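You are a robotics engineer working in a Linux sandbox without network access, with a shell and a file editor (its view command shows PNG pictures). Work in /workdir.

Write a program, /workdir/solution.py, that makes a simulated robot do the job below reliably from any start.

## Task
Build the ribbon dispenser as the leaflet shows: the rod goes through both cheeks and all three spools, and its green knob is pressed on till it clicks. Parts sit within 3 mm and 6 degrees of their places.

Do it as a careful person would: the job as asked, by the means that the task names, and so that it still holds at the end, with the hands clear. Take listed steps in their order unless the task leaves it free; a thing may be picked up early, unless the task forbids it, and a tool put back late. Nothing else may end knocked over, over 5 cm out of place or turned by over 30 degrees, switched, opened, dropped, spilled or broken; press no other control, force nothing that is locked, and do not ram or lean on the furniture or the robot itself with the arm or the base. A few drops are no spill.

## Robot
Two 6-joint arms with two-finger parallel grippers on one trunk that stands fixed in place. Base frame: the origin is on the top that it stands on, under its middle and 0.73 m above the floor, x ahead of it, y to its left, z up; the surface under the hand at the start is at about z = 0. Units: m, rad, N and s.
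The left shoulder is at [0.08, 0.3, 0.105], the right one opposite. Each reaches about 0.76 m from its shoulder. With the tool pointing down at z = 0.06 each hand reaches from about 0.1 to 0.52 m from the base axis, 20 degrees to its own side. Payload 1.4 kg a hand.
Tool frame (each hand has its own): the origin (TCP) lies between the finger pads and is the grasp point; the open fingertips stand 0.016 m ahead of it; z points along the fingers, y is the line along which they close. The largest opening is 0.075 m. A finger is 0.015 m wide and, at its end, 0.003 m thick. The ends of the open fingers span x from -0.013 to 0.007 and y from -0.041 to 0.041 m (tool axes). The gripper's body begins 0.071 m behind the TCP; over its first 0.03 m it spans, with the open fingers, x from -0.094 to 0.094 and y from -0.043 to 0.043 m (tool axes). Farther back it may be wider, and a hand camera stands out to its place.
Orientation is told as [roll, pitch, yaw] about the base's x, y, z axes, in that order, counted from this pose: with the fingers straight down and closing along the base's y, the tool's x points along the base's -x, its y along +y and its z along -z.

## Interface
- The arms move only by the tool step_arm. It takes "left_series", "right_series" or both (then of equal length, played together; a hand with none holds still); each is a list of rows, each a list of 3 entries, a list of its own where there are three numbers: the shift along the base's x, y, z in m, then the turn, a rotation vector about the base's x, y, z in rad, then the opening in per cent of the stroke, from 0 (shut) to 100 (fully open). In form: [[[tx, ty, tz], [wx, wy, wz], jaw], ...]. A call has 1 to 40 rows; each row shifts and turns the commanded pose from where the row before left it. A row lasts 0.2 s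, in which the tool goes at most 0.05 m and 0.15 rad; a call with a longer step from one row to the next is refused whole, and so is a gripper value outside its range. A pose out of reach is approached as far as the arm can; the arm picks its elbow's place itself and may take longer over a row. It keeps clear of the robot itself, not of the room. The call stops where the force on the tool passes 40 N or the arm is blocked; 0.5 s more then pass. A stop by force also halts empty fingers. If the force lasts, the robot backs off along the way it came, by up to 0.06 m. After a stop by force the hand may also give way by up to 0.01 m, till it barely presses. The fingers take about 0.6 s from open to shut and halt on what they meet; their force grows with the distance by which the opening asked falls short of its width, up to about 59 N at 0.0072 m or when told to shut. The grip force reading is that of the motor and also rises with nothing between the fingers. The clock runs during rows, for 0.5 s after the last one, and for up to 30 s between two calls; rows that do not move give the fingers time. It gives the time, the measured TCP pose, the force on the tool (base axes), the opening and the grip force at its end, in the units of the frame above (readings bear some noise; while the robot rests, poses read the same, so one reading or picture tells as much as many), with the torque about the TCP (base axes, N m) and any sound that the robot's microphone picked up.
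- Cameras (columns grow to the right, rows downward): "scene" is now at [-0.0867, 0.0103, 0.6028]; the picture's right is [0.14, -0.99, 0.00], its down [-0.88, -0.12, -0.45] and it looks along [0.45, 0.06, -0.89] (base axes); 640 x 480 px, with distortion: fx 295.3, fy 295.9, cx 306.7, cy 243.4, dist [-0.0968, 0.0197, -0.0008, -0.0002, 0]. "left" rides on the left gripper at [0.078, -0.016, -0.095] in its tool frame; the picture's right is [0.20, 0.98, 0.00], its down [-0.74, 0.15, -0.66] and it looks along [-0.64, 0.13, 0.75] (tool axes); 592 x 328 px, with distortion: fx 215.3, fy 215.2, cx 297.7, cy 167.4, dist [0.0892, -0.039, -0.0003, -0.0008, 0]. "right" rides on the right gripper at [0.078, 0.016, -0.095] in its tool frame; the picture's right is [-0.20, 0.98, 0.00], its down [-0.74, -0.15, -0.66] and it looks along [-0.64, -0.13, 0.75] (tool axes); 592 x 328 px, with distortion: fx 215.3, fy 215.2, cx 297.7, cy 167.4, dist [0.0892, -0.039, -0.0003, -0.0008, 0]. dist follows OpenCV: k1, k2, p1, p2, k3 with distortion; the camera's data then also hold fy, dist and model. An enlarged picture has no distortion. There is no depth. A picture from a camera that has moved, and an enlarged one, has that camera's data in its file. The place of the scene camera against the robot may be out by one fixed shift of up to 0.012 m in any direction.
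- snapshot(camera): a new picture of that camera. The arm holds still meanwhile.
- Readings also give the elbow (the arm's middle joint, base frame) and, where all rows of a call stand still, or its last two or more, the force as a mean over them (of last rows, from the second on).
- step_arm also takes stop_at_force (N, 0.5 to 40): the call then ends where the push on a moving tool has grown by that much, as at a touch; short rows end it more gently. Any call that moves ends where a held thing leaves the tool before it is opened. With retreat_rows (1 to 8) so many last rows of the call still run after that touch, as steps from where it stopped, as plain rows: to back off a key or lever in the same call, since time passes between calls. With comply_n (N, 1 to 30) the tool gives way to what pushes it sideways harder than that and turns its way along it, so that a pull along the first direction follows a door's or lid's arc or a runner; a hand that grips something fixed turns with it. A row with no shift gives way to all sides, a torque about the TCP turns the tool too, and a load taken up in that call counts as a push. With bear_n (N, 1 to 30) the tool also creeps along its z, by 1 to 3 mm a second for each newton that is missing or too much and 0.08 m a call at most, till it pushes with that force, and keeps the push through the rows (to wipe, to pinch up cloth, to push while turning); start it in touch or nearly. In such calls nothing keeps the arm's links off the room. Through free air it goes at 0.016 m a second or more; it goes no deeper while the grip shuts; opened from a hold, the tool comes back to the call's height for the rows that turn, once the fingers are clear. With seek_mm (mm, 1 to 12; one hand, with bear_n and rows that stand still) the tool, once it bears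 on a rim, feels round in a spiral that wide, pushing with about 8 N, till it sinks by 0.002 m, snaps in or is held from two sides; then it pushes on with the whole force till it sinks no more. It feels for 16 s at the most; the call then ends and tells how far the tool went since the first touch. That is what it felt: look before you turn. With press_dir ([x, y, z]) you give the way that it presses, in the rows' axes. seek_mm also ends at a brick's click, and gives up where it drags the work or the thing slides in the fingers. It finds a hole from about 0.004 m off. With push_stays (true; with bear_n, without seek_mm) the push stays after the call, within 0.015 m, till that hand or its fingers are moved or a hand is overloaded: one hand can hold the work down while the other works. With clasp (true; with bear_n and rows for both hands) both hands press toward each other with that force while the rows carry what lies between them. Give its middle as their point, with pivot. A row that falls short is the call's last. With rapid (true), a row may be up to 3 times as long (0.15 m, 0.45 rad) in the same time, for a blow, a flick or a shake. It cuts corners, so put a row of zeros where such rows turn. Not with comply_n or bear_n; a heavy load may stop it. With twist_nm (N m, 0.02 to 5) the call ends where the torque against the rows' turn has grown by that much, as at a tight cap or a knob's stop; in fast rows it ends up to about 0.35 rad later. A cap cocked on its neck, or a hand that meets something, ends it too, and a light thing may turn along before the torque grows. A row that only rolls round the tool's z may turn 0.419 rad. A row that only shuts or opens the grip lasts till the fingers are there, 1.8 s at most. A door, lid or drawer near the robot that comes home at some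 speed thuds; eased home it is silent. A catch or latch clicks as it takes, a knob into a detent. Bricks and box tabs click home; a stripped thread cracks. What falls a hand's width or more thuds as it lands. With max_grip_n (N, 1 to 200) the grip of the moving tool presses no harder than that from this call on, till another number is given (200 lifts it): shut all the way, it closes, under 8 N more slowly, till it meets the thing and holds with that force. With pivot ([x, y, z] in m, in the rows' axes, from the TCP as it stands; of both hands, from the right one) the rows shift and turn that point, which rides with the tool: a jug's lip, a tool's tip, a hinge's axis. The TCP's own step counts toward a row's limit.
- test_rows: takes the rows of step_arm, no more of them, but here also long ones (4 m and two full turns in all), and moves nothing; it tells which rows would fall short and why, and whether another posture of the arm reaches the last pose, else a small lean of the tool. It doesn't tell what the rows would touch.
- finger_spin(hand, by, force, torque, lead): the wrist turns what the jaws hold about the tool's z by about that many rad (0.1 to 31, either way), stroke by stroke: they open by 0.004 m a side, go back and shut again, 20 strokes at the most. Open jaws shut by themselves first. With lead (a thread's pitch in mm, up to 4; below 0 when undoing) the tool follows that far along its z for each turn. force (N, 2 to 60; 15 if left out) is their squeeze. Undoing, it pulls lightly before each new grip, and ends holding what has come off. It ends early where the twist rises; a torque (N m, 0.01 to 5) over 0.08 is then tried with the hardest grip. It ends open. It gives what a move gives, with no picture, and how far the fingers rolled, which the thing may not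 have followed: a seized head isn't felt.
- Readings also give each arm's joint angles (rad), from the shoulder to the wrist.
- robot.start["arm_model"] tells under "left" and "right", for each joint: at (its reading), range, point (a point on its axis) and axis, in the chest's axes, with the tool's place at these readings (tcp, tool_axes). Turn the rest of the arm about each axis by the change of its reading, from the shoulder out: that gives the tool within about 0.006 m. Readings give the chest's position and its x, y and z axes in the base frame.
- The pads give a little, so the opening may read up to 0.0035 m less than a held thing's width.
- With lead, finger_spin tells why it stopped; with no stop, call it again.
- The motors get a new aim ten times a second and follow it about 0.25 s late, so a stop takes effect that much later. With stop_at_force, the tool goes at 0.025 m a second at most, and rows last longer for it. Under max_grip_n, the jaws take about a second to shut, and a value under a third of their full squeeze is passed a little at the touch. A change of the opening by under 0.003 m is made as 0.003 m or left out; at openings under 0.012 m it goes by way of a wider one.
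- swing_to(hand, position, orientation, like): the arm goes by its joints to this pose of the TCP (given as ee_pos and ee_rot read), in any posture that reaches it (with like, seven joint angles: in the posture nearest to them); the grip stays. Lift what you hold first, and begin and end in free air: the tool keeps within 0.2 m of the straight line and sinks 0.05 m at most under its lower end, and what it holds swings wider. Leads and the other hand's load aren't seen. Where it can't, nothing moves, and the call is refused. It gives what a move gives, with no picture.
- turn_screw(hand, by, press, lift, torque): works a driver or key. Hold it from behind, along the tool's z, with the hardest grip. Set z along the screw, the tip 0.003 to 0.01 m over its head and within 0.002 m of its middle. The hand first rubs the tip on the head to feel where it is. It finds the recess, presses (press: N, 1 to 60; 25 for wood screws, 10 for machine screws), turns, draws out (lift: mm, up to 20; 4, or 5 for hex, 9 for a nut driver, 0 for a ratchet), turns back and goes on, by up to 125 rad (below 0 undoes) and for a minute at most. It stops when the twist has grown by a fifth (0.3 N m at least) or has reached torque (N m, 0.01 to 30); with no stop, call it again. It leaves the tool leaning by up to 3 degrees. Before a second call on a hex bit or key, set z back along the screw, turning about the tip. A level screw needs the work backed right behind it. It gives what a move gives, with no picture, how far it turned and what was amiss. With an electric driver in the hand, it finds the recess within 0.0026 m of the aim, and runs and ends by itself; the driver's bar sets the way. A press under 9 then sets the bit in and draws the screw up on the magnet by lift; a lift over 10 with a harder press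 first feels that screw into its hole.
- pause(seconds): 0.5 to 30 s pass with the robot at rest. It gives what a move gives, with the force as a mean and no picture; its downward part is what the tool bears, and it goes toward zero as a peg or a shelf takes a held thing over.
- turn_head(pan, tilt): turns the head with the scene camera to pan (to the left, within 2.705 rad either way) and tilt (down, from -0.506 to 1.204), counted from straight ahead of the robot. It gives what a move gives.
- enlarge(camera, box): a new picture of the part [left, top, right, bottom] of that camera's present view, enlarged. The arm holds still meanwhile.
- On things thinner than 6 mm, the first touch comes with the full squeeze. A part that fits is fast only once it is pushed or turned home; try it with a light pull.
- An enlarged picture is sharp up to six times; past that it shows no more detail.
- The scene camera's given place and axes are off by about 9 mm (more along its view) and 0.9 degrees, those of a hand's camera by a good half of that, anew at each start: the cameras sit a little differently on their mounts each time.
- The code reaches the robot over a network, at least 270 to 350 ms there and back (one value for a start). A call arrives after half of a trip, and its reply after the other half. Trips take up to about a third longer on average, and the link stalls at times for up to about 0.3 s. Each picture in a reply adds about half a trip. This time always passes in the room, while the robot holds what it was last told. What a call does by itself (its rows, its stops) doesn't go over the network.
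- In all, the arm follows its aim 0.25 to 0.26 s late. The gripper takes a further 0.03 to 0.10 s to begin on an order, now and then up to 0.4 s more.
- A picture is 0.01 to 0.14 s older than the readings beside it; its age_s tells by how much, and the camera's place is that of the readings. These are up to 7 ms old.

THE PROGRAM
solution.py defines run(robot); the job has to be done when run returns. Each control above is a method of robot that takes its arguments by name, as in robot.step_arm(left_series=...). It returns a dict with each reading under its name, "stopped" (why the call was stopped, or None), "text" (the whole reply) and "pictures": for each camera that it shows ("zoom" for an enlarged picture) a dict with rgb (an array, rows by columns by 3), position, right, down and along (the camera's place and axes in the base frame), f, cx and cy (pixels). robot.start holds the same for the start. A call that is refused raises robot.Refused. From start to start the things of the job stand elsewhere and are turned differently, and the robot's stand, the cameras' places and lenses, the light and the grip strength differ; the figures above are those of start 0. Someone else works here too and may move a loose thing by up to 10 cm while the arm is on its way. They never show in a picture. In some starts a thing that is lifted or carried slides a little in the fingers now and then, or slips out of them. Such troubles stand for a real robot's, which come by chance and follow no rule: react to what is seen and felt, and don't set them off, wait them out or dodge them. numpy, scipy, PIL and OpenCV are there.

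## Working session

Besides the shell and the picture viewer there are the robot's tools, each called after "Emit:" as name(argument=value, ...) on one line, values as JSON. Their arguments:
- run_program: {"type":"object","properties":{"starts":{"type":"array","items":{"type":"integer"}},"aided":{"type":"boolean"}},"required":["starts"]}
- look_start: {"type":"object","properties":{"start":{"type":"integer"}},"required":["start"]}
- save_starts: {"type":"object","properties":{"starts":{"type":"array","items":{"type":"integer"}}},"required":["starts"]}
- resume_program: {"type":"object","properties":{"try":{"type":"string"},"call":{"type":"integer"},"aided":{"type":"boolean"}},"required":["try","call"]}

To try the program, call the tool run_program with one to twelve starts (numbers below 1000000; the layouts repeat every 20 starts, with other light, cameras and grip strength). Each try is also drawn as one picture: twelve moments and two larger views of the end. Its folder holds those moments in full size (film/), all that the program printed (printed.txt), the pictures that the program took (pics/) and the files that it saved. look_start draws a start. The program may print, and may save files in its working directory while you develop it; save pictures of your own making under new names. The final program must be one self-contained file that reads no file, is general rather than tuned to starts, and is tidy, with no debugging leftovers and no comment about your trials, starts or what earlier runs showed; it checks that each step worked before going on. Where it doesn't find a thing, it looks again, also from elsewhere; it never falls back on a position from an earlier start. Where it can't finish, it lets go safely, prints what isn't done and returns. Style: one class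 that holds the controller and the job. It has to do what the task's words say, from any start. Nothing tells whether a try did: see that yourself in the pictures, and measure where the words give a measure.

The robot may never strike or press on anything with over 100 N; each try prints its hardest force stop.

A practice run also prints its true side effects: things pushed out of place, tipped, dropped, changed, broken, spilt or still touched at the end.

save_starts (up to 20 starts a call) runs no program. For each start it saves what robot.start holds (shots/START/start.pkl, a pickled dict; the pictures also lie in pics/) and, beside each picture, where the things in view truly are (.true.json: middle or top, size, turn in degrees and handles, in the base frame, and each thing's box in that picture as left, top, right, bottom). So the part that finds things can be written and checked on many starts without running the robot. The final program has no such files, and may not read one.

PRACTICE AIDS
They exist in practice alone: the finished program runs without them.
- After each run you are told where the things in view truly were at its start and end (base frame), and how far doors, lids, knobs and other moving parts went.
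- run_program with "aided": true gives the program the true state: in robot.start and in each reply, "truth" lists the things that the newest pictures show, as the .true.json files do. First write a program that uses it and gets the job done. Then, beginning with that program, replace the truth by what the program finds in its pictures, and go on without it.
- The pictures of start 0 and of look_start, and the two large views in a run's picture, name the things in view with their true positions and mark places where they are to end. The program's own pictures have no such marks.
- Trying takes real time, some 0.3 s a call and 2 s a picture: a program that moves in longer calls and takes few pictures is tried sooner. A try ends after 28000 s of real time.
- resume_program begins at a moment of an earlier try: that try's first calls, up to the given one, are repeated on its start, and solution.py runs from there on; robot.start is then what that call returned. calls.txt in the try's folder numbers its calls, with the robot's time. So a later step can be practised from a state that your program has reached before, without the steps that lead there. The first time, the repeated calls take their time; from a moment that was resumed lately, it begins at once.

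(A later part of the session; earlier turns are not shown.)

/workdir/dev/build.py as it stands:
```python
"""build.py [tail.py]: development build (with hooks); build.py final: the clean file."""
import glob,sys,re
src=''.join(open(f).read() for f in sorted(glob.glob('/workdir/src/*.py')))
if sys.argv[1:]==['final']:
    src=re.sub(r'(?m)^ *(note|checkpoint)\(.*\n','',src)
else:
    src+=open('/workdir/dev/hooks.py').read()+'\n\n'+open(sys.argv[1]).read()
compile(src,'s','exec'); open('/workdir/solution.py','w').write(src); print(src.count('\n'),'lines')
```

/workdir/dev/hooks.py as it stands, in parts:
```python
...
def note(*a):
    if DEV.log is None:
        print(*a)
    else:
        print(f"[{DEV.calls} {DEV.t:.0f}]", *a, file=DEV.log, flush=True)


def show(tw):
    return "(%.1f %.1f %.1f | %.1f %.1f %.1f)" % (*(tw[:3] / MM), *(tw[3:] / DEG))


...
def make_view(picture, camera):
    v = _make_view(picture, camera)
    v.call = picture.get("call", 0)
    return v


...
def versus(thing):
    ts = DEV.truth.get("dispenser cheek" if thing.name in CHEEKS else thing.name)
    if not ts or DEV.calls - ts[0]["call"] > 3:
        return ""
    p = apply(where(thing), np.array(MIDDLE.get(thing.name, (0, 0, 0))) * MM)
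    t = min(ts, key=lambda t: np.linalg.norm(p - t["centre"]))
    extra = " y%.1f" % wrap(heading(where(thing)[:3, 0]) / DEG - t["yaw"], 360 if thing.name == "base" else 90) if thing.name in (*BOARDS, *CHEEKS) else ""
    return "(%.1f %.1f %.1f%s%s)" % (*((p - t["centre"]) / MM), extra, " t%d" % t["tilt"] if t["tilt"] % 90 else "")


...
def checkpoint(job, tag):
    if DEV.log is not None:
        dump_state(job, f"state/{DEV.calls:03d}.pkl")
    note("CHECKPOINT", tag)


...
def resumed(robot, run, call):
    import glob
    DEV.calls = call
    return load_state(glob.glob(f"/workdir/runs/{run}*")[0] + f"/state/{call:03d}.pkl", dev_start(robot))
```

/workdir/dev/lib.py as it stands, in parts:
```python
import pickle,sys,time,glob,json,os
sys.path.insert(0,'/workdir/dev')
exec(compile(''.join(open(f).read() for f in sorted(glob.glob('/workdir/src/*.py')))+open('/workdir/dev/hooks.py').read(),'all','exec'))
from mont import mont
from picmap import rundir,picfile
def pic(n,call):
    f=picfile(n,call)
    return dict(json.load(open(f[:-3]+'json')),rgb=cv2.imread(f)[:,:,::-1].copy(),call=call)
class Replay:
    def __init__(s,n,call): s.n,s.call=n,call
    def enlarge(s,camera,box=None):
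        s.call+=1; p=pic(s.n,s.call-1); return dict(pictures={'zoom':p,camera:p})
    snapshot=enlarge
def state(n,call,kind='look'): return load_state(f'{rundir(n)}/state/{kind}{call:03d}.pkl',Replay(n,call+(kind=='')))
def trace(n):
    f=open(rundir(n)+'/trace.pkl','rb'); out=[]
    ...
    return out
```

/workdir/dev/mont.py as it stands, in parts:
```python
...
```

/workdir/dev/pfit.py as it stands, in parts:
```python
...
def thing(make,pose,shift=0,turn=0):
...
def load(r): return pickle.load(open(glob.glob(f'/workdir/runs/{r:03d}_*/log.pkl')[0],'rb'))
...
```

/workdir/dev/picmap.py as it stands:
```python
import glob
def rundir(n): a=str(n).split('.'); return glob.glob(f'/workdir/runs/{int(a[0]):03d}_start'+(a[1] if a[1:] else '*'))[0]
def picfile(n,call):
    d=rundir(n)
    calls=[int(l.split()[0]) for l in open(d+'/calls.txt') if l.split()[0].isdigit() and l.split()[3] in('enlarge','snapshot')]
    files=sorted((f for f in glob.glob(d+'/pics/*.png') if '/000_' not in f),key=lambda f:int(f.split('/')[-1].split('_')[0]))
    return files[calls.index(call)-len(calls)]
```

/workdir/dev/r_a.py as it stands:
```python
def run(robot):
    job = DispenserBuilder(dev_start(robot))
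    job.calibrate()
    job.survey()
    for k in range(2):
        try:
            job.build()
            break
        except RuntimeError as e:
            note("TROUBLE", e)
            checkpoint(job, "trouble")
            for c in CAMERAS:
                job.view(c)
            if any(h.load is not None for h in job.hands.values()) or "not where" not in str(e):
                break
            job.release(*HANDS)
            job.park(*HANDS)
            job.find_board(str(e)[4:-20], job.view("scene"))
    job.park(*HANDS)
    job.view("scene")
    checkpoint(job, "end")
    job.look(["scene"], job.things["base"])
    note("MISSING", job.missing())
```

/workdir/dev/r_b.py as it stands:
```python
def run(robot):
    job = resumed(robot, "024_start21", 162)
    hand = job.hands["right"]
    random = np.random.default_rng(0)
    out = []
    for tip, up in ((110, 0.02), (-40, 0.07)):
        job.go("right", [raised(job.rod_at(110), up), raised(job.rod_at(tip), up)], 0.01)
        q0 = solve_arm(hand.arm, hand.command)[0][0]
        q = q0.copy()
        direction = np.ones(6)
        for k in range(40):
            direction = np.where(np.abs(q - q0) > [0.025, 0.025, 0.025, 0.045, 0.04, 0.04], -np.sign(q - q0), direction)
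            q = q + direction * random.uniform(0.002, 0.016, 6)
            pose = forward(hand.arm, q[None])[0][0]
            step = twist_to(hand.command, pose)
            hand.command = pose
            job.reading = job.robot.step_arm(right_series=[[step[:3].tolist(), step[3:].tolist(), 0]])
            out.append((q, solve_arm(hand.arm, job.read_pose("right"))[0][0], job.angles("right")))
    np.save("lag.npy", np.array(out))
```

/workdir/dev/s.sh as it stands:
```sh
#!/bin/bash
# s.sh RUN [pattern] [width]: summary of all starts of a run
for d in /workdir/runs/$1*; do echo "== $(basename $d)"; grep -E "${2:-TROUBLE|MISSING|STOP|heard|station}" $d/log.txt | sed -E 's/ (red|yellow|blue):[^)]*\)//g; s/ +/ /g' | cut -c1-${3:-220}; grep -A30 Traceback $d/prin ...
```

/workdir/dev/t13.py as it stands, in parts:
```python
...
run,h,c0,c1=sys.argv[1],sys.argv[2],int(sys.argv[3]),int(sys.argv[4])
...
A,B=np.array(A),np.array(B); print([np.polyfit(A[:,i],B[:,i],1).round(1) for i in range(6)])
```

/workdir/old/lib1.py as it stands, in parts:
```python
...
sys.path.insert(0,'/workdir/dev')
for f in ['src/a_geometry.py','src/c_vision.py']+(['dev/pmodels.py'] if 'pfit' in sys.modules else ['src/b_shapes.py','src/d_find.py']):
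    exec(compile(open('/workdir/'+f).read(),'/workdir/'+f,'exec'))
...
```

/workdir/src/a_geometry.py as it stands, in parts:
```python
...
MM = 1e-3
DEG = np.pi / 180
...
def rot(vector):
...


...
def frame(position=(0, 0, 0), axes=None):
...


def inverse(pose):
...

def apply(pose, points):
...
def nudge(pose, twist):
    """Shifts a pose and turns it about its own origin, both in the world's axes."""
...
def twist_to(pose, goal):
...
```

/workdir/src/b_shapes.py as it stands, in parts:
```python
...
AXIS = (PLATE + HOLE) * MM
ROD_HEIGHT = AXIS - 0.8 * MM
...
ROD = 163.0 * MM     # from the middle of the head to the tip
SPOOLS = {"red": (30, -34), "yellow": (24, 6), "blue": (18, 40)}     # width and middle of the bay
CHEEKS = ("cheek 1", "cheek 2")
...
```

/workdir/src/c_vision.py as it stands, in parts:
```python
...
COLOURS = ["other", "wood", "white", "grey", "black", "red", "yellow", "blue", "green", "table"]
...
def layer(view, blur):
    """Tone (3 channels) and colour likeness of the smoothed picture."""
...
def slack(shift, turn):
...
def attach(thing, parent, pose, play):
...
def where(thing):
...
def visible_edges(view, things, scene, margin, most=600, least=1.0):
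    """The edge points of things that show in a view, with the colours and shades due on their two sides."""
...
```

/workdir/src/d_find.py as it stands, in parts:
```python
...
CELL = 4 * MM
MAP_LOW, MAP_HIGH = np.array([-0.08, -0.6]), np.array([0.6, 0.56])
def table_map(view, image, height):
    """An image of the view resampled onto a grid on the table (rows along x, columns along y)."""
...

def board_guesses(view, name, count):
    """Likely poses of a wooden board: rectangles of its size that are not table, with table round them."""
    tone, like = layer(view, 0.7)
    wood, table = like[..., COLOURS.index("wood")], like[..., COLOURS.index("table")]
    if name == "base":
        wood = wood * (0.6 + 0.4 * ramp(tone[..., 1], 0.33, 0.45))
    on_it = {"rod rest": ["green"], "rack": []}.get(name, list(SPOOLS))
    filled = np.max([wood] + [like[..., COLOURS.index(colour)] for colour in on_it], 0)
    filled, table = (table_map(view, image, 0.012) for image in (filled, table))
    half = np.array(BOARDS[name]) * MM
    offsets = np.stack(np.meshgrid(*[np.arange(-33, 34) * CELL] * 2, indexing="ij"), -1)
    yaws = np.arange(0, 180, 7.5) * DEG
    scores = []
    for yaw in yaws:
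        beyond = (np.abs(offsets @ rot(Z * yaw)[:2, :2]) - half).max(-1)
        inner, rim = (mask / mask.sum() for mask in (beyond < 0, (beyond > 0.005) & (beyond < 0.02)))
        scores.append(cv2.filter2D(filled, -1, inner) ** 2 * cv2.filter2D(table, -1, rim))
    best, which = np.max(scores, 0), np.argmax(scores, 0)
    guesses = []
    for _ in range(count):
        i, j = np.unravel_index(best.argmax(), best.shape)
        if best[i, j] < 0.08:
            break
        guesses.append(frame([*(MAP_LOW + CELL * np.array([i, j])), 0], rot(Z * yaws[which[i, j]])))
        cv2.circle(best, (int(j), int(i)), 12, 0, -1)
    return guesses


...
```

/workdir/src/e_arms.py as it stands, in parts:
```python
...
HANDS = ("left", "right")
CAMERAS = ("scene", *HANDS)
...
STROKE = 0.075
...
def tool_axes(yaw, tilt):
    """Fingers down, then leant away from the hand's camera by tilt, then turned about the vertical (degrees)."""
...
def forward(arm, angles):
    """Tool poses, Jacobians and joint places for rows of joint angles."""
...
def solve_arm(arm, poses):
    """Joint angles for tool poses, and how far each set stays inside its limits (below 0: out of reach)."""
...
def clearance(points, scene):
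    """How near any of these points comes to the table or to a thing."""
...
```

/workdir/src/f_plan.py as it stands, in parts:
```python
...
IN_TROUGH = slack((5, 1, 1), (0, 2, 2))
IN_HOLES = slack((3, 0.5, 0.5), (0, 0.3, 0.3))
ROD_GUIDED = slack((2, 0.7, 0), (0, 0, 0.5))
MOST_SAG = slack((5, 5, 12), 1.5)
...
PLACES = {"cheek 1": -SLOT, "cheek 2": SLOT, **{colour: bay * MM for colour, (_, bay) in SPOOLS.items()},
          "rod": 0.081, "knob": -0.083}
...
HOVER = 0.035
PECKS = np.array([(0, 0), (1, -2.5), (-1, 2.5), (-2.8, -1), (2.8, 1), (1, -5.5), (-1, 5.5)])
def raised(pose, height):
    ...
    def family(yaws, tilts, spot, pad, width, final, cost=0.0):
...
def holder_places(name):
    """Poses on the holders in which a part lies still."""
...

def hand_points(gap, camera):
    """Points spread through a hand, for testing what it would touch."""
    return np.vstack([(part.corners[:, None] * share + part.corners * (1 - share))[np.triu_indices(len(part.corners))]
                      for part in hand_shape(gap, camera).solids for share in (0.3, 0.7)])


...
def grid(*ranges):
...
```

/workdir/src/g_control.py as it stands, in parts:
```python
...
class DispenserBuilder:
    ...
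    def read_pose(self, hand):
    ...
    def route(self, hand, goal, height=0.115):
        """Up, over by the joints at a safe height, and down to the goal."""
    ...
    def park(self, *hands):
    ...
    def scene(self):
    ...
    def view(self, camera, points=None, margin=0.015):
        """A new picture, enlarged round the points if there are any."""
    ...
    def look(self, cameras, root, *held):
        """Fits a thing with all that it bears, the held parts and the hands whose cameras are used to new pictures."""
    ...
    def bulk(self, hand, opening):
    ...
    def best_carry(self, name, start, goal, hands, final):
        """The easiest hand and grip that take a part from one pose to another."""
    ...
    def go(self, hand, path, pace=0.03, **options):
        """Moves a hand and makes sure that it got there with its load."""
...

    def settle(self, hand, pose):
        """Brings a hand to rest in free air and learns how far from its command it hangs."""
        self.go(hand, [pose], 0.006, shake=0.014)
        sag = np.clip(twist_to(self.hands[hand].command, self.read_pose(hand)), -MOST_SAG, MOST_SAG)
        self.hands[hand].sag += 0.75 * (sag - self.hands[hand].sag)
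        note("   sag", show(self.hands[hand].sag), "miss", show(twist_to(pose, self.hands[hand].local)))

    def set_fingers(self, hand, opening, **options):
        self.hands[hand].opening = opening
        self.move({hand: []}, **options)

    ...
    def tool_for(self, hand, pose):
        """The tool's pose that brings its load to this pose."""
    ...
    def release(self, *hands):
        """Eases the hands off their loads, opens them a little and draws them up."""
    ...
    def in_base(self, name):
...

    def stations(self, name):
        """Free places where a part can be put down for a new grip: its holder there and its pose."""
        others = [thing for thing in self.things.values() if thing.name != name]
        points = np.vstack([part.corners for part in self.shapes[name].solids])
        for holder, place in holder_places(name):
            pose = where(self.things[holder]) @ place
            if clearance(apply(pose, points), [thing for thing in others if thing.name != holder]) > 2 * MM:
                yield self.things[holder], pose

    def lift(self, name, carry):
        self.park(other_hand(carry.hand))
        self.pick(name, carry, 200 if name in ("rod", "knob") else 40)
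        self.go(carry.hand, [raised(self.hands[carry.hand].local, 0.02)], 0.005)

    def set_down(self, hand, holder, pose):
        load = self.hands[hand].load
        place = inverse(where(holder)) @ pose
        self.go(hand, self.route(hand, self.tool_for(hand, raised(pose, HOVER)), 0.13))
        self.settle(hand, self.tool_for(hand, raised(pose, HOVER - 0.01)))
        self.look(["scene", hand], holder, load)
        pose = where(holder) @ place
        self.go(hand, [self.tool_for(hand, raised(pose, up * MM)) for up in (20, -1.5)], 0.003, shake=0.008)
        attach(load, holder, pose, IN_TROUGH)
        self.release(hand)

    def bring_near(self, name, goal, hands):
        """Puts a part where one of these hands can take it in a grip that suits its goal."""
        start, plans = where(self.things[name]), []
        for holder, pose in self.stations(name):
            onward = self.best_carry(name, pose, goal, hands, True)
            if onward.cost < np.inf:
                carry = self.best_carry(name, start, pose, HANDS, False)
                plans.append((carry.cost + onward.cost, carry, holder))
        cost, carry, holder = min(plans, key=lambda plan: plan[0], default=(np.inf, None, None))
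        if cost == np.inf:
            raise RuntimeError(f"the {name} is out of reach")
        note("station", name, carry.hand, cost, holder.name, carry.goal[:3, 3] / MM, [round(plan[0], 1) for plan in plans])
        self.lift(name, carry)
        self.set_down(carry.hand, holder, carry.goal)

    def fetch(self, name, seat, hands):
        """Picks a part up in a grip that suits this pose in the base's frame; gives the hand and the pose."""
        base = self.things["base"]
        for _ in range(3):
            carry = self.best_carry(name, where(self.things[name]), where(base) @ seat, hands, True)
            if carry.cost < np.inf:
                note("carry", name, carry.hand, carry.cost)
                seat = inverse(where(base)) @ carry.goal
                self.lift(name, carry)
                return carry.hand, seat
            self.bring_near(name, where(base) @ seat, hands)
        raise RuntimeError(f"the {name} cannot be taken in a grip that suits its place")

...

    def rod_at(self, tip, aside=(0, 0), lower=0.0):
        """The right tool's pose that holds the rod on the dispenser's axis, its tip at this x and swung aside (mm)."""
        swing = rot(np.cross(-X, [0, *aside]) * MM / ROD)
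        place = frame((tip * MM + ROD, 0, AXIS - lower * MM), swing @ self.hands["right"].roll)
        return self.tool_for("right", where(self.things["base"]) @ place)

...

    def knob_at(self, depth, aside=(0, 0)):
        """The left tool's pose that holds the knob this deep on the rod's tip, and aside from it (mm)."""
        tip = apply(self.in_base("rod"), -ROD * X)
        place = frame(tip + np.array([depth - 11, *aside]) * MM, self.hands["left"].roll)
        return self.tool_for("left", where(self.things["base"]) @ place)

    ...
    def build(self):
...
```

View /workdir/my/a.png

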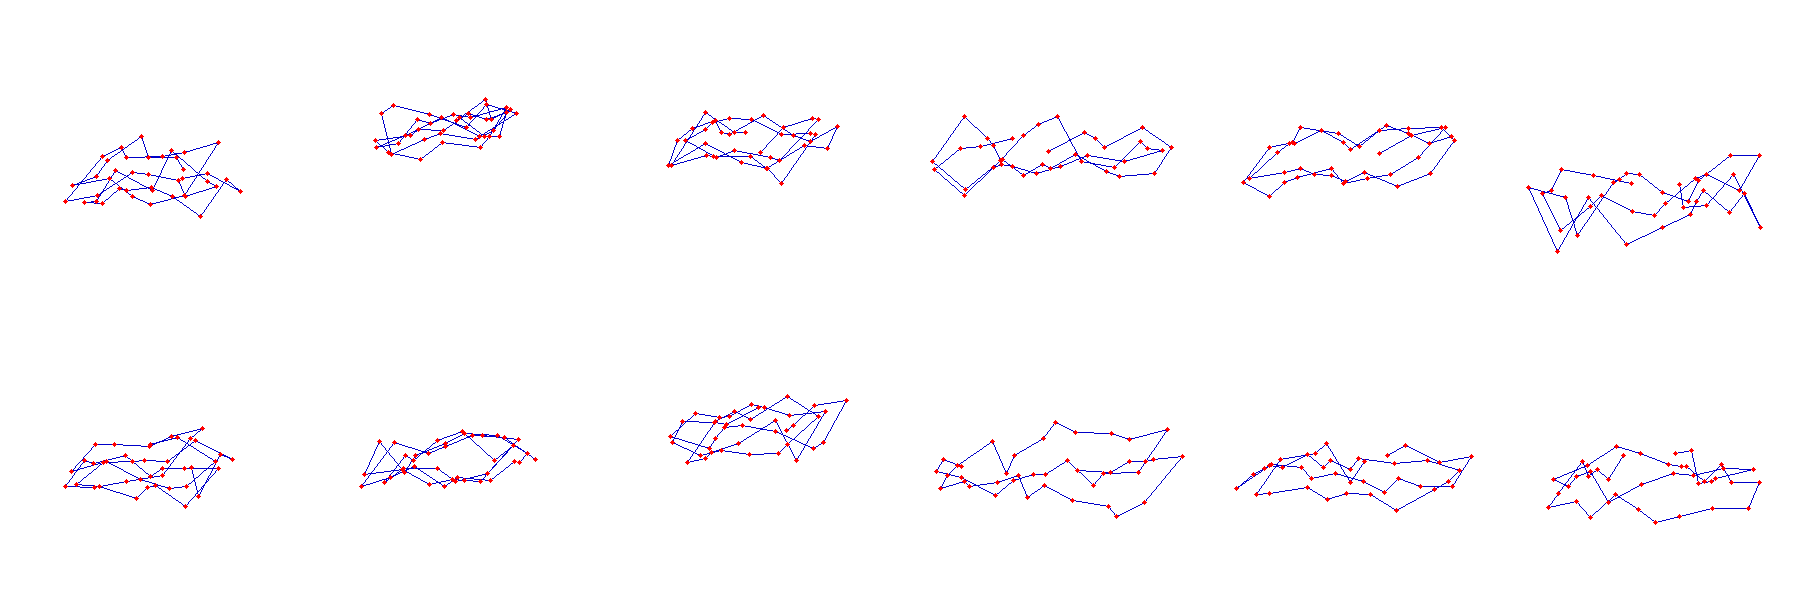

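```bash
cd /workdir/dev && export OMP_NUM_THREADS=1; python3 - <<'E'
from lib import *
o=np.load(glob.glob('../runs/025*/lag.npy')[0])
j=state('024_start21',162,''); h=j.hands['right']
C,R=forward(h.arm,o[:,0])[0],forward(h.arm,o[:,1])[0]
tw=np.array([twist_to(c,r) for c,r in zip(C,R)])*1e3
tip=apply(h.load.local,-ROD*X)
te=np.array([apply(r,tip)-apply(c,tip) for c,r in zip(C,R)])*1e3
for s in (slice(0,40),slice(40,80)): print(tw[s].mean(0),tw[s].std(0),'tip',te[s].mean(0),te[s].std(0))
d=np.sign(np.diff(o[:40,0],axis=0)); A=np.c_[d,np.ones(39)]
res=tw[1:40]-A@np.linalg.lstsq(A,tw[1:40],rcond=None)[0]; print('res',res.std(0), 'autocorr',[round(np.corrcoef(res[1:,i],res[:-1,i])[0,1],2) for i in range(6)])
E
python3 t13.py 024_start21 right 164 191;python3 t13.py 024_start22 right 176 191
```

```text
Traceback (most recent call last):
  File "<stdin>", line 3, in <module>
  File "/workdir/dev/lib.py", line 14, in state
    def state(n,call,kind='look'): return load_state(f'{rundir(n)}/state/{kind}{call:03d}.pkl',Replay(n,call+(kind=='')))
                                                        ~~~~~~^^^
  File "/workdir/dev/picmap.py", line 2, in rundir
    def rundir(n): a=str(n).split('.'); return glob.glob(f'/workdir/runs/{int(a[0]):03d}_start'+(a[1] if a[1:] else '*'))[0]
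                                                                          ~~~^^^^^^
ValueError: invalid literal for int() with base 10: '024_start21'
Traceback (most recent call last):
  File "/workdir/dev/t13.py", line 3, in <module>
    j=state(run,c0); cmd=j.hands[h].command; arm=j.hands[h].arm; A=[];B=[]
  File "/workdir/dev/lib.py", line 14, in state
    def state(n,call,kind='look'): return load_state(f'{rundir(n)}/state/{kind}{call:03d}.pkl',Replay(n,call+(kind=='')))
                                                        ~~~~~~^^^
  File "/workdir/dev/picmap.py", line 2, in rundir
    def rundir(n): a=str(n).split('.'); return glob.glob(f'/workdir/runs/{int(a[0]):03d}_start'+(a[1] if a[1:] else '*'))[0]
                                                                          ~~~^^^^^^
ValueError: invalid literal for int() with base 10: '024_start21'
Traceback (most recent call last):
  File "/workdir/dev/t13.py", line 3, in <module>
    j=state(run,c0); cmd=j.hands[h].command; arm=j.hands[h].arm; A=[];B=[]
  File "/workdir/dev/lib.py", line 14, in state
    def state(n,call,kind='look'): return load_state(f'{rundir(n)}/state/{kind}{call:03d}.pkl',Replay(n,call+(kind=='')))
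                                                        ~~~~~~^^^
  File "/workdir/dev/picmap.py", line 2, in rundir
    def rundir(n): a=str(n).split('.'); return glob.glob(f'/workdir/runs/{int(a[0]):03d}_start'+(a[1] if a[1:] else '*'))[0]
                                                                          ~~~^^^^^^
ValueError: invalid literal for int() with base 10: '024_start22'
```

```bash
cd /workdir/dev && export OMP_NUM_THREADS=1; python3 - <<'E' 2>&1 | tail -5
from lib import *
o=np.load(glob.glob('../runs/025*/lag.npy')[0])
j=state('24.21',162,''); h=j.hands['right']
C,R=forward(h.arm,o[:,0])[0],forward(h.arm,o[:,1])[0]
tw=np.array([twist_to(c,r) for c,r in zip(C,R)])*1e3
tip=apply(h.load.local,-ROD*X)
te=np.array([apply(r,tip)-apply(c,tip) for c,r in zip(C,R)])*1e3
for s in (slice(0,40),slice(40,80)): print(tw[s].mean(0),tw[s].std(0),'tip',te[s].mean(0),te[s].std(0))
d=np.sign(np.diff(o[:40,0],axis=0)); A=np.c_[d,np.ones(39)]
res=tw[1:40]-A@np.linalg.lstsq(A,tw[1:40],rcond=None)[0]; print('res',res.std(0), 'autocorr',[float(round(np.corrcoef(res[1:,i],res[:-1,i])[0,1],2)) for i in range(6)])
E
python3 t13.py 24.21 right 164 191 2>&1 | head -10;python3 t13.py 24.22 right 176 191 2>&1| head -6
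```

```text
[-0.34  0.84  1.16 -1.96  0.45 -2.22] [1.62 1.02 1.16 5.54 7.97 4.02] tip [0.05 0.83 0.83] [1.72 1.05 1.44]
[-0.38  0.05  0.43 -5.57  3.12 -4.58] [0.85 1.52 1.55 6.45 5.2  5.72] tip [ 0.4   0.05 -0.51] [1.4  1.51 2.52]
res [0.49 0.47 0.52 2.01 2.26 1.9 ] autocorr [0.04, 0.09, 0.29, 0.02, 0.04, -0.38]
167 (-1.0 0.0 0.1 | -0.1 0.2 0.1) [-1  0  0 -5 -1  0] [ 0.1 -0.1 -0.1  0.  -0.1  0. ]
171 (-0.4 0.9 0.6 | 0.0 0.1 -0.2) [ -6   4   1   1  -1 -12] [ 0.1  0.  -0.2 -0.3 -0.1 -0. ]
175 (-0.1 1.1 0.8 | -0.1 -0.3 -0.1) [-11   9  -1   5  -4 -14] [ 0.  -0.2 -0.8 -0.5 -0.2 -0.1]
179 (-2.9 -4.1 -0.9 | -1.3 0.7 -0.3) [  2   1   2 -19 -20  -1] [ 0.1 -0.   0.   0.  -0.1  0. ]
181 (-0.3 0.4 1.0 | -0.1 0.0 -0.4) [ -5   6   1   0  -4 -13] [ 0.3  0.1  0.4  0.4 -0.3  0.1]
183 (-0.6 -0.5 0.9 | -0.2 -0.0 -0.4) [ -2   7   0  -3  -5 -10] [ 0.1  0.1  0.2  0.  -0.  -0. ]
185 (-0.0 -0.3 0.4 | -0.1 -0.1 -0.2) [-2  4  0 -1 -5 -5] [-0.   0.1 -0.1 -0.1  0.  -0.1]
187 (-0.9 -0.3 0.4 | -0.1 0.1 -0.3) [-3  4  0 -3 -4 -8] [ 0.1  0.1  0.1  0.  -0.1  0.1]
189 (-1.1 -9.3 0.7 | -2.0 0.1 -1.3) [  5  16   4 -43 -29  -7] [ 0.3  0.4 -0.3 -0.7 -0.2 -0.1]
191 (-0.2 -6.7 1.0 | -1.5 -0.1 -1.3) [  2  12   3 -29 -26 -10] [ 0.5  0.4  0.2 -0.2 -0.3 -0. ]
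179 (-0.6 -1.4 -1.1 | -0.1 0.2 -0.2) [ 7 -1 -4 -1 -1  5] [-0.1 -0.1 -0.1  0.   0.1  0. ]
183 (-0.1 -1.6 -0.4 | -0.0 0.2 -0.1) [10 -4  0 -5  1  9] [ 0.   0.1  0.2  0.1 -0.   0.1]
185 (-1.1 -1.5 -1.1 | 0.1 0.3 -0.2) [10  1 -5 -4  5  7] [ 0.2  0.1  0.5  0.3 -0.1  0.1]
187 (-0.5 -2.4 -0.5 | 0.0 0.1 0.0) [12  3 -3 -8  4 13] [-0.1  0.  -0.1 -0.2  0.1 -0. ]
189 (-1.3 -4.4 -0.7 | -0.3 0.4 -0.3) [ 13   6  -5 -15   3   8] [ 0.1 -0.1 -0.2 -0.  -0.1  0. ]
191 (-0.6 -4.1 -0.4 | -0.4 0.1 -0.3) [ 10   8  -5 -11  -3   6] [ 0.1  0.  -0.2 -0.3 -0.1 -0. ]
```

```bash
cd /workdir/dev && export OMP_NUM_THREADS=1; cat > t14.py <<'E'
from lib import *
j=state('24.21',162,''); L,R=j.hands['left'],j.hands['right']; base=j.things['base']; rod=j.things['rod']
print(L.arm.limits.T)
out=[]
tools={t:j.rod_at(t) for t in (76,22,-15,-57,-82)}
Rp=apply(tools[-82],j.bulk('right',0.024))[::3]; Lb=j.bulk('left',STROKE)[::3]
from scipy.spatial import cKDTree
T=cKDTree(Rp)
G=grid([0.30,0.34,0.38,0.42],[0.0,0.04,0.08],[0.12,0.16,0.2],[-100,-115,-130,-145],[-10,5,20,35])
P=np.array([frame(g[:3],tool_axes(*g[3:])) for g in G]); M=np.min([solve_arm(L.arm,[nudge(p,[a,b,0,0,0,0]) for p in P])[1] for a,b in ((0.03,-0.03),(-0.03,0.03),(0.03,0.03))],0)
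for g,p,m in zip(G,P,M):
    if m<0.1: continue
    d=T.query(apply(p,Lb))[0].min()
    if d<0.07: continue
    L.local=p; v=make_view(j.cameras['left'].picture,j.cameras['left']); n=[]
    for t in (76,22,-15,-57):
        R.local=tools[t]; e=visible_edges(v,[rod],j.scene(),1); x=apply(inverse(where(base)),e.points)[:,0]; n+=[(int((x>0.07).sum()),int((x<0.062).sum()))]
    e=visible_edges(v,j.family(base),j.scene(),1); c=where(j.cameras['left'])[:3,3]
    out.append((n[-1][1]+n[-2][1]+min(n[0][0],100)/5,g.tolist(),round(m,2),round(d,3),n,len(e.points),c.round(2)))
out.sort(key=lambda o:-o[0])
for o in out[:8]: print(*o)
E
python3 t14.py
```

```text
[[-2.58 -1.54  0.03 -1.54  0.03 -2.06]
 [ 3.02  2.06  3.05  1.54  3.11  2.06]]
27.6 [0.38, 0.04, 0.12, -100.0, 20.0] 0.15 0.072 [(38, 0), (38, 0), (51, 0), (37, 20)] 780 [0.39 0.14 0.18]
24.0 [0.34, 0.04, 0.12, -115.0, 35.0] 0.21 0.086 [(186, 0), (129, 0), (91, 0), (26, 4)] 779 [0.38 0.15 0.15]
24.0 [0.34, 0.08, 0.12, -115.0, 5.0] 0.11 0.073 [(139, 0), (122, 0), (93, 0), (30, 4)] 669 [0.37 0.16 0.2 ]
22.0 [0.3, 0.04, 0.12, -115.0, 35.0] 0.3 0.077 [(179, 0), (123, 0), (86, 0), (16, 2)] 756 [0.34 0.15 0.15]
22.0 [0.3, 0.08, 0.12, -130.0, 20.0] 0.14 0.074 [(181, 0), (125, 0), (88, 0), (22, 2)] 887 [0.36 0.17 0.18]
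20.0 [0.3, 0.04, 0.16, -115.0, 35.0] 0.14 0.077 [(183, 0), (128, 0), (90, 0), (24, 0)] 713 [0.34 0.15 0.19]
20.0 [0.3, 0.04, 0.2, -100.0, 35.0] 0.18 0.079 [(183, 0), (130, 0), (91, 0), (27, 0)] 502 [0.31 0.16 0.23]
20.0 [0.3, 0.08, 0.12, -100.0, 20.0] 0.35 0.085 [(168, 0), (113, 0), (74, 0), (18, 0)] 753 [0.31 0.18 0.18]
```

```bash
cd /workdir && cat > dev/ed.py <<'E'
class F:
    def __init__(s,p): s.p='/workdir/'+p; s.s=open(s.p).read()
    def __enter__(s): return s
    def __exit__(s,*a):
        if a[0] is None: open(s.p,'w').write(s.s)
    def sub(s,a,b,new):
        i=s.s.index(a); j=s.s.index(b,i+1) if b else len(s.s); s.s=s.s[:i]+new+s.s[j:]
    def rep(s,a,b):
        assert a in s.s,a; s.s=s.s.replace(a,b)
E
PYTHONPATH=dev python3 - <<'E'
from ed import F
with F('src/g_control.py') as f:
    f.sub('    def settle(self','    def set_fingers','''    def settle(self, hand, pose, shake=0.014):
        """Brings a hand to rest and learns how far from its command it hangs."""
        self.go(hand, [pose], 0.006, shake=shake)
        sag = np.clip(twist_to(self.hands[hand].command, self.read_pose(hand)), -MOST_SAG, MOST_SAG)
        self.hands[hand].sag += 0.6 * (sag - self.hands[hand].sag)
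        note("   sag", show(self.hands[hand].sag), "miss", show(twist_to(pose, self.hands[hand].local)))

''')
    f.sub('    def stations(self','    def lift(','''    def stations(self, name):
        """Free places where a part can be put down, the best first: its holder there, if any, and its pose."""
        points = np.vstack([part.corners for part in self.shapes[name].solids])
        points = np.vstack([points, (points + points[::-1]) / 2])
        for holder, place in holder_places(name):
            others = [thing for thing in self.things.values() if thing.name not in (name, holder)]
            if clearance(apply(where(self.things[holder]) @ place, points), others) > 2 * MM:
                yield self.things[holder], where(self.things[holder]) @ place
        room = table_room(self.view("scene"))
        for pose in table_places(name):
            if room[tuple(((apply(pose, points)[:, :2] - MAP_LOW) / CELL).astype(int).T)].min() > 0.018:
                yield None, pose

''')
    f.sub('    def set_down(self','    def fetch(','''    def set_down(self, hand, holder, pose):
        """Lowers the hand's load to a pose on a holder or on the table till it bears there, and lets it go."""
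        load = self.hands[hand].load
        self.go(hand, self.route(hand, self.tool_for(hand, raised(pose, HOVER)), 0.13))
        self.settle(hand, self.tool_for(hand, raised(pose, HOVER - 0.01)))
        if holder is not None:
            place = inverse(where(holder)) @ pose
            self.look(["scene", hand], holder, load)
            pose = where(holder) @ place
        for up in np.arange(9, -16, -3) * MM:
            self.go(hand, [self.tool_for(hand, raised(pose, up))], 0.003)
            if where(load)[2, 3] > pose[2, 3] + up + 3 * MM:
                break
        attach(load, holder, pose, LOOSE if holder is None else IN_TROUGH)
        self.release(hand)

    def bring_near(self, name, goal, hands):
        """Puts a part where one of these hands can take it in a grip that suits its goal."""
        self.park(*HANDS)
        start, plans = where(self.things[name]), []
        for holder, pose in self.stations(name):
            onward = self.best_carry(name, pose, goal, hands, True)
            carry = self.best_carry(name, start, pose, HANDS, False) if onward.cost < np.inf else onward
            if carry.cost < np.inf:
                plans.append((carry.cost + onward.cost + (holder is None) + 0.05 * len(plans), carry, holder))
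            if len(plans) == 10:
                break
        if not plans:
            raise RuntimeError(f"the {name} is out of reach")
        _, carry, holder = min(plans, key=lambda plan: plan[0])
        note("station", name, carry.hand, holder and holder.name, carry.goal[:3, 3] / MM, carry.goal[:3, 0], np.array([plan[0] for plan in plans]))
        self.lift(name, carry)
        self.set_down(carry.hand, holder, carry.goal)

''')
    f.sub('    def rod_at(self','    def knob_at(','''    def rod_at(self, tip, aside=(0, 0)):
        """The right tool's pose that holds the rod's tip at this x and this far aside from the axis (mm).

        The head is kept a little high: the near cheek rises with it, where a low head would lever the tip up."""
        swing = rot(np.cross(-X, [0, aside[0], aside[1] - 1.5]) * MM / ROD)
        place = frame((tip * MM + ROD, 0, AXIS + 1.7 * MM), swing @ self.hands["right"].roll)
        return self.tool_for("right", where(self.things["base"]) @ place)

    def rod_tip(self):
        """Where the rod's tip is: along the dispenser's axis and off it (mm)."""
        return (apply(self.in_base("rod"), -ROD * X) - AXIS * Z) / MM

    def slide_rod(self, tip, aside, cameras):
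        """Slides the rod along the axis in short steps, so that it keeps its line, and looks where the tip got to."""
        start = self.rod_tip()[0]
        for x in np.linspace(start, tip, 3 + int(abs(tip - start) / 4))[1:]:
            self.settle("right", self.rod_at(x, aside), 0.0)
        self.look(cameras, self.things["base"], self.things["rod"])
        note("TIP", tip, aside, self.rod_tip(), self.in_base("rod")[1:3, 0] / DEG, self.things["base"].local[:2, 3] / MM)
        return self.rod_tip()

    def push_rod(self):
        """Pushes the rod in hole by hole, trying round any hole that it misses."""
        stops = (74, 63, 53, 42, 22, 11, -15, -26, -45, -57, -69, -82)
        for before, behind in zip(stops, stops[1:]):
            for aside in PECKS:
                for _ in range(3):
                    if np.abs((self.rod_tip() - [before, *aside]) / [3, 1.5, 1.5]).max() > 1:
                        self.slide_rod(before, aside, ["scene", "left"])
                if self.slide_rod(behind, aside, ["scene", "left"])[0] < behind + 3.5:
                    break
            else:
                raise RuntimeError("the rod does not go through")

    def thread_rod(self):
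        base, rod = self.things["base"], self.things["rod"]
        _, seat = self.fetch("rod", frame((0.088 + ROD, 0, AXIS)), ["right"])
        self.hands["right"].roll = seat[:3, :3]
        self.go("right", self.route("right", self.rod_at(100), 0.09))
        self.hands["left"].opening = STROKE
        beyond = frame(np.minimum(base.local[:3, 3] + [0.12, 0.02, 0.12], 0.38), tool_axes(-115, 35))
        self.go("left", self.route("left", beyond), 0.04)
        checkpoint(self, "rod held")
        for tip in (90, 80, 74):
            self.slide_rod(tip, (0, 0), CAMERAS)
        rod.slack = ROD_GUIDED
        self.push_rod()
        attach(rod, base, where(base) @ frame((PLACES["rod"] + 2 * MM, 0, ROD_HEIGHT)), IN_HOLES)
        self.release("right")

''')
with F('src/f_plan.py') as f:
    f.rep('ROD_GUIDED = slack((2, 0.7, 0), (0, 0, 0.5))','ROD_GUIDED = slack((2, 0.5, 0.5), (0, 0.7, 0.2))\nLOOSE = slack(3, 3)')
    f.rep('def hand_points(','''def table_places(name):
    """Poses on the bare table from which a part may suit a hand, the handiest first."""
    if name == "rod":
        handy, height, turns = (0.3, -0.2), 12, [rot(Z * yaw * DEG) @ rot(-Y * 2.6 * DEG) for yaw in (-105, -135, -80)]
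    elif name == "knob":
        handy, height, turns = (0.33, 0.05), 12, [rot(Z * yaw * DEG) for yaw in (-70, -40, -100)]
    else:
        handy, height = (0.28, 0), SPOOLS[name][0] / 2 if name in SPOOLS else 4
        turns = [rot(Z * yaw * DEG) @ rot(Y * np.pi / 2) for yaw in ((110, -110, 180) if name in CHEEKS else (0,))]
    spots = grid(np.arange(0.12, 0.45, 0.03), np.arange(-0.4, 0.3, 0.03))
    spots = spots[np.argsort(np.linalg.norm((spots - handy) * [1, 0.6], axis=1))]
    return [frame((*spot, height * MM), turn) for spot in spots for turn in turns]


def hand_points(''')
with F('src/d_find.py') as f:
    f.rep('def board_guesses(','''def table_room(view):
    """For each cell of the table's grid, how far it is from anything that is not bare table."""
    bare = table_map(view, layer(view, 0.7)[1][..., COLOURS.index("table")], 0.0) > 0.3
    return cv2.distanceTransform(cv2.medianBlur(bare.astype(np.uint8), 3), cv2.DIST_L2, 5) * CELL


def board_guesses(''')
with F('dev/r_a.py') as f:
    f.rep('''            if any(h.load is not None for h in job.hands.values()) or "not where" not in str(e):
                break''','''            if any(h.load is not None for h in job.hands.values()) or "not where" not in str(e):
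                return''')
with F('dev/hooks.py') as f:
    f.rep('''" t%d" % t["tilt"] if t["tilt"] % 90 else "")''','''" t%d" % t["tilt"] if t["tilt"] % 90 else "")''')
open('dev/r_b.py','w').write('''def run(robot):
    job = resumed(robot, "024_start21", 150)
    job.build()
    job.park(*HANDS)
    job.look(["scene"], job.things["base"])
''')
open('dev/rod.sh','w').write(r'''#!/bin/bash
sed -n '/CHECKPOINT rod held/,/CHECKPOINT knob/p' /workdir/runs/$1*/log.txt | grep -E 'TIP|fit' | sed -E 's/ (red|yellow|blue|base|c1):[^)]*\)//g; s/ +/ /g; s/^.[0-9]+ [0-9]+.//' | paste - - | cut -c1-200
''')
E
chmod +x dev/rod.sh; python3 dev/build.py dev/r_b.py
```

```text
1593 lines
```

Emit:
resume_program(try="024_start21", call=150, aided=true)

```text
start 21: the program ran to its end; ended at 597 s after 182 calls; force stops 0; side effects: none; picture: runs/026_start21/film.png
truly, at the start (base frame, m): dispenser base middle [0.187, 0.053, 0.018], turned -168.0 degrees; red ribbon spool middle [0.363, 0.119, 0.036], turned 82.0 degrees; yellow ribbon spool middle [0.38, 0.234, 0.036], turned 82.0 degrees; blue ribbon spool middle [0.372, 0.179, 0.036], turned 82.0 degrees; dispenser cheek middle [0.241, 0.211, 0.037], turned 33.0 degrees; dispenser cheek middle [0.284, 0.239, 0.037], turned 33.0 degrees; dispenser rod middle [0.385, -0.131, 0.023], turned -106.0 degrees; end knob middle [0.364, -0.046, 0.022], turned 77.0 degrees; spool rest middle [0.371, 0.175, 0.009], turned -98.0 degrees; slotted rack middle [0.263, 0.225, 0.008], turned -57.0 degrees; letter l type block middle [0.386, 0.463, 0.012], turned -84.0 degrees; rod rest middle [0.363, -0.12, 0.012], turned -110.0 degrees; lock wedge middle [0.296, 0.472, 0.011], turned -86.0 degrees; letter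 a type block middle [0.372, 0.535, 0.012], turned -80.0 degrees; letter t type block middle [0.293, 0.542, 0.012], turned -105.0 degrees; dispenser leaflet middle [0.593, 0.059, 0.133], turned -95.0 degrees
truly, at the end (base frame, m): dispenser base middle [0.218, 0.019, 0.018], turned -90.0 degrees; red ribbon spool middle [0.218, 0.053, 0.048], turned 180.0 degrees; yellow ribbon spool middle [0.218, 0.013, 0.048], turned -89.0 degrees; blue ribbon spool middle [0.218, -0.022, 0.048], turned 0.0 degrees; dispenser cheek middle [0.217, -0.047, 0.04], turned 90.0 degrees; dispenser cheek middle [0.218, 0.085, 0.04], turned 90.0 degrees; dispenser rod middle [0.218, 0.013, 0.048], turned 180.0 degrees; end knob middle [0.218, 0.101, 0.048], turned 0.0 degrees; lock wedge middle [0.296, 0.472, 0.011], turned -86.0 degrees; letter t type block middle [0.293, 0.542, 0.012], turned -105.0 degrees; letter l type block middle [0.386, 0.463, 0.012], turned -84.0 degrees; slotted rack middle [0.263, 0.225, 0.008], turned -58.0 degrees; letter a type block middle [0.372, 0.535, 0.012], turned -80.0 degrees; spool rest middle [0.371, 0.174, 0.009], turned -98.0 degrees; letter u type block middle [0.432, 0.629, 0.012], turned -166.0 degrees; rod rest middle [0.364, -0.121, 0.012], turned -110.0 degrees
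```

```bash
cd /workdir && dev/rod.sh 026 | head -30; dev/s.sh 026 'TROUBLE|STOP|heard|station|KNOB|PRESS'
```

```text
 fit s167,l168,r169 c2:94,91,77(-0.9 0.7 0.2 y-0.1) rod:90,88,94(-0.8 -0.1 0.7)	 TIP 90 (0, 0) [90.82 2.18 0.26] [-0.43 -0.08] [217.02 18.74]
 fit s174,l175,r176 c2:96,96,63(-1.0 0.7 0.3 y-0.1) rod:91,90,98(-0.6 0.5 0.7 t91)	 TIP 80 (0, 0) [81.33 2.28 1.03] [-0.44 0.68] [217. 18.82]
 fit s180,l181,r182 c2:90,86,86(-1.0 0.7 0.1 y-0.2) rod:94,91,99(-1.2 0.7 0.1 t91)	 TIP 74 (0, 0) [74.08 0.03 -0.54] [0.11 0.7 ] [216.94 18.74]
 fit s187,l188 c2:96,96(-1.0 0.7 0.3 y-0.2) rod:95,90(-0.9 0.3 0.3 t91)	 TIP 63 [0. 0.] [63.5 -0.39 -0.18] [-0.19 0.56] [216.99 18.75]
 fit s193,l194 c2:94,91(-0.9 -0.1 0.4 y-0.2 t1) rod:90,90(-1.1 0.6 0.5 t91)	 TIP 53 [0. 0.] [53.17 0.55 0.2 ] [-0.24 0.49] [216.96 18.77]
 fit s199,l200 c2:85,89(-0.8 0.3 -0.7 y-0.3 t2) rod:95,92(-0.7 -0.2 0.0 t91)	 TIP 42 [0. 0.] [42.06 0.65 0.46] [-0.08 0.64] [216.97 18.86]
 fit s208,l209 c2:96,91(-0.3 -0.2 0.3 y-0.3) rod:94,92(-0.4 0.4 0.5 t91)	 TIP 22 [0. 0.] [22.42 -0.34 -0.95] [0.12 0.58] [216.94 18.78]
 fit s214,l215 c2:55,95(-1.8 -0.2 -1.8 y-0.8 t3) rod:94,90(-1.1 0.5 0.3 t91)	 TIP 11 [0. 0.] [11.17 1.6 0.75] [-0.36 0.63] [216.94 18.7 ]
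 fit s218,l219 c2:85,91(-0.8 0.1 -0.7 y-0.4 t2) rod:94,90(-0.4 -0.3 0.8 t91)	 TIP 11 [0. 0.] [11.04 1.05 0.39] [-0.17 0.52] [216.93 18.74]
 fit s228,l229 c2:82,89(-1.0 0.2 -0.7 y-0.4 t2) rod:89,87(-0.6 -0.1 0.4 t91)	 TIP -15 [0. 0.] [-15.09 0.98 -0.29] [-0.21 0.7 ] [216.91 18.8 ]
 fit s234,l235 c2:84,86(-1.1 0.1 -0.8 y-0.2 t2) rod:94,87(-1.1 0.0 0.3 t91)	 TIP -26 [0. 0.] [-26.27 0.18 -0.38] [-0.05 0.7 ] [216.93 18.75]
 fit s242,l243 c2:48,90(-1.3 -0.2 -0.8 y-0.6 t2) rod:92,52(-0.4 0.7 -0.2 t91)	 TIP -45 [0. 0.] [-45.01 0.94 -1.02] [-0.09 0.82] [216.91 18.72]
 fit s248,l249 c2:88,83(-0.1 0.4 -0.9 y-0.1 t2) rod:85,45(-1.4 0.1 0.2 t91)	 TIP -57 [0. 0.] [-56.38 -0.28 -0.44] [0.06 0.68] [216.9 18.74]
 fit s255,l256 c2:59,92(-1.2 0.2 -1.9 y-0.4 t2) rod:66,58(-1.3 2.5 0.3 t91)	 TIP -69 [0. 0.] [-70.73 -0.25 -0.45] [0.06 0.72] [216.93 18.74]
 fit s261,l262 c2:81,88(-0.5 0.2 -2.0 y-0.4 t2) rod:86,55(-1.1 0.2 0.1 t91)	 TIP -82 [0. 0.] [-79.42 -0.86 -0.38] [-0.03 0.6 ] [216.85 18.76]
== 026_start21
[295 524] KNOB [-80.91 0.17 -0.58] [-80.9 -0.61 0.54] [ 0.92 -1.22] [216.92 18.71]
[300 535] KNOB [-82.63 -0.28 -0.52] [-80.04 -0.43 -0.53] [ 0.42 -1.03] [216.95 18.7 ]
[305 545] KNOB [-80.47 -0.33 0.1 ] [-77.87 -0.03 1.9 ] [ 0.6 -0.75] [216.96 18.72]
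[310 556] KNOB [-82.18 -0.35 0.44] [-81.13 -3.6 0.21] [ 0.5 -1.21] [216.96 18.71]
[315 567] KNOB [-80.52 0.05 1.38] [-76.56 0.95 1.77] [ 0.06 -0.72] [216.97 18.72]
[317 571] PRESS 2.0 (-0.0 -0.5 0.0 | -0.0 -0.1 -0.2) (0.1 0.3 0.2 | 0.0 0.1 0.1)
[318 572] PRESS 4.0 (0.1 -0.2 0.2 | -0.1 0.1 -0.1) (1.0 1.3 0.4 | 0.1 -0.1 0.2)
[319 574] PRESS 6.0 (-0.1 -0.5 0.5 | -0.2 0.0 0.1) (1.1 1.7 0.6 | 0.1 -0.1 0.2)
[320 575] PRESS 8.0 (-0.2 -0.2 0.7 | -0.3 0.1 -0.1) (1.0 2.3 0.8 | 0.2 -0.1 0.1)
[321 577] PRESS 10.0 (-0.4 -0.4 0.5 | -0.2 0.1 -0.3) (1.0 2.5 0.7 | 0.3 -0.2 0.0)
[322 578] PRESS 12.0 (-0.6 -0.8 0.4 | -0.3 0.0 -0.0) (1.2 2.8 0.8 | 0.2 -0.2 0.1)
[323 580] step 3 l [218.2 101.5 62. ] F[ 0.4 13.4 1. ] g22.8/55 r [214.4 -55.7 60.5] F[ -0.9 -13.2 -0.2] g22.8/56 heard: snap
[323 580] PRESS 14.0 (-0.5 -1.0 0.9 | -0.3 0.1 -0.1) (1.3 3.2 1.0 | 0.3 -0.3 0.0)
[324 582] PRESS 10.0 (-0.5 0.4 0.5 | 0.4 0.1 -0.3) (0.8 2.4 0.7 | 0.0 -0.2 0.0)
[325 584] PRESS 6.0 (-0.6 0.8 0.0 | 0.6 0.1 -0.1) (-0.0 1.8 0.5 | -0.1 -0.1 -0.1)
[326 585] PRESS 2.0 (-0.4 0.9 -0.4 | 0.4 0.0 -0.1) (-0.4 0.9 0.1 | -0.3 -0.0 0.0)
[327 587] PRESS 0 (0.8 1.0 -0.4 | 0.3 0.0 0.1) (0.0 -0.0 -0.1 | -0.2 -0.0 -0.1)
```

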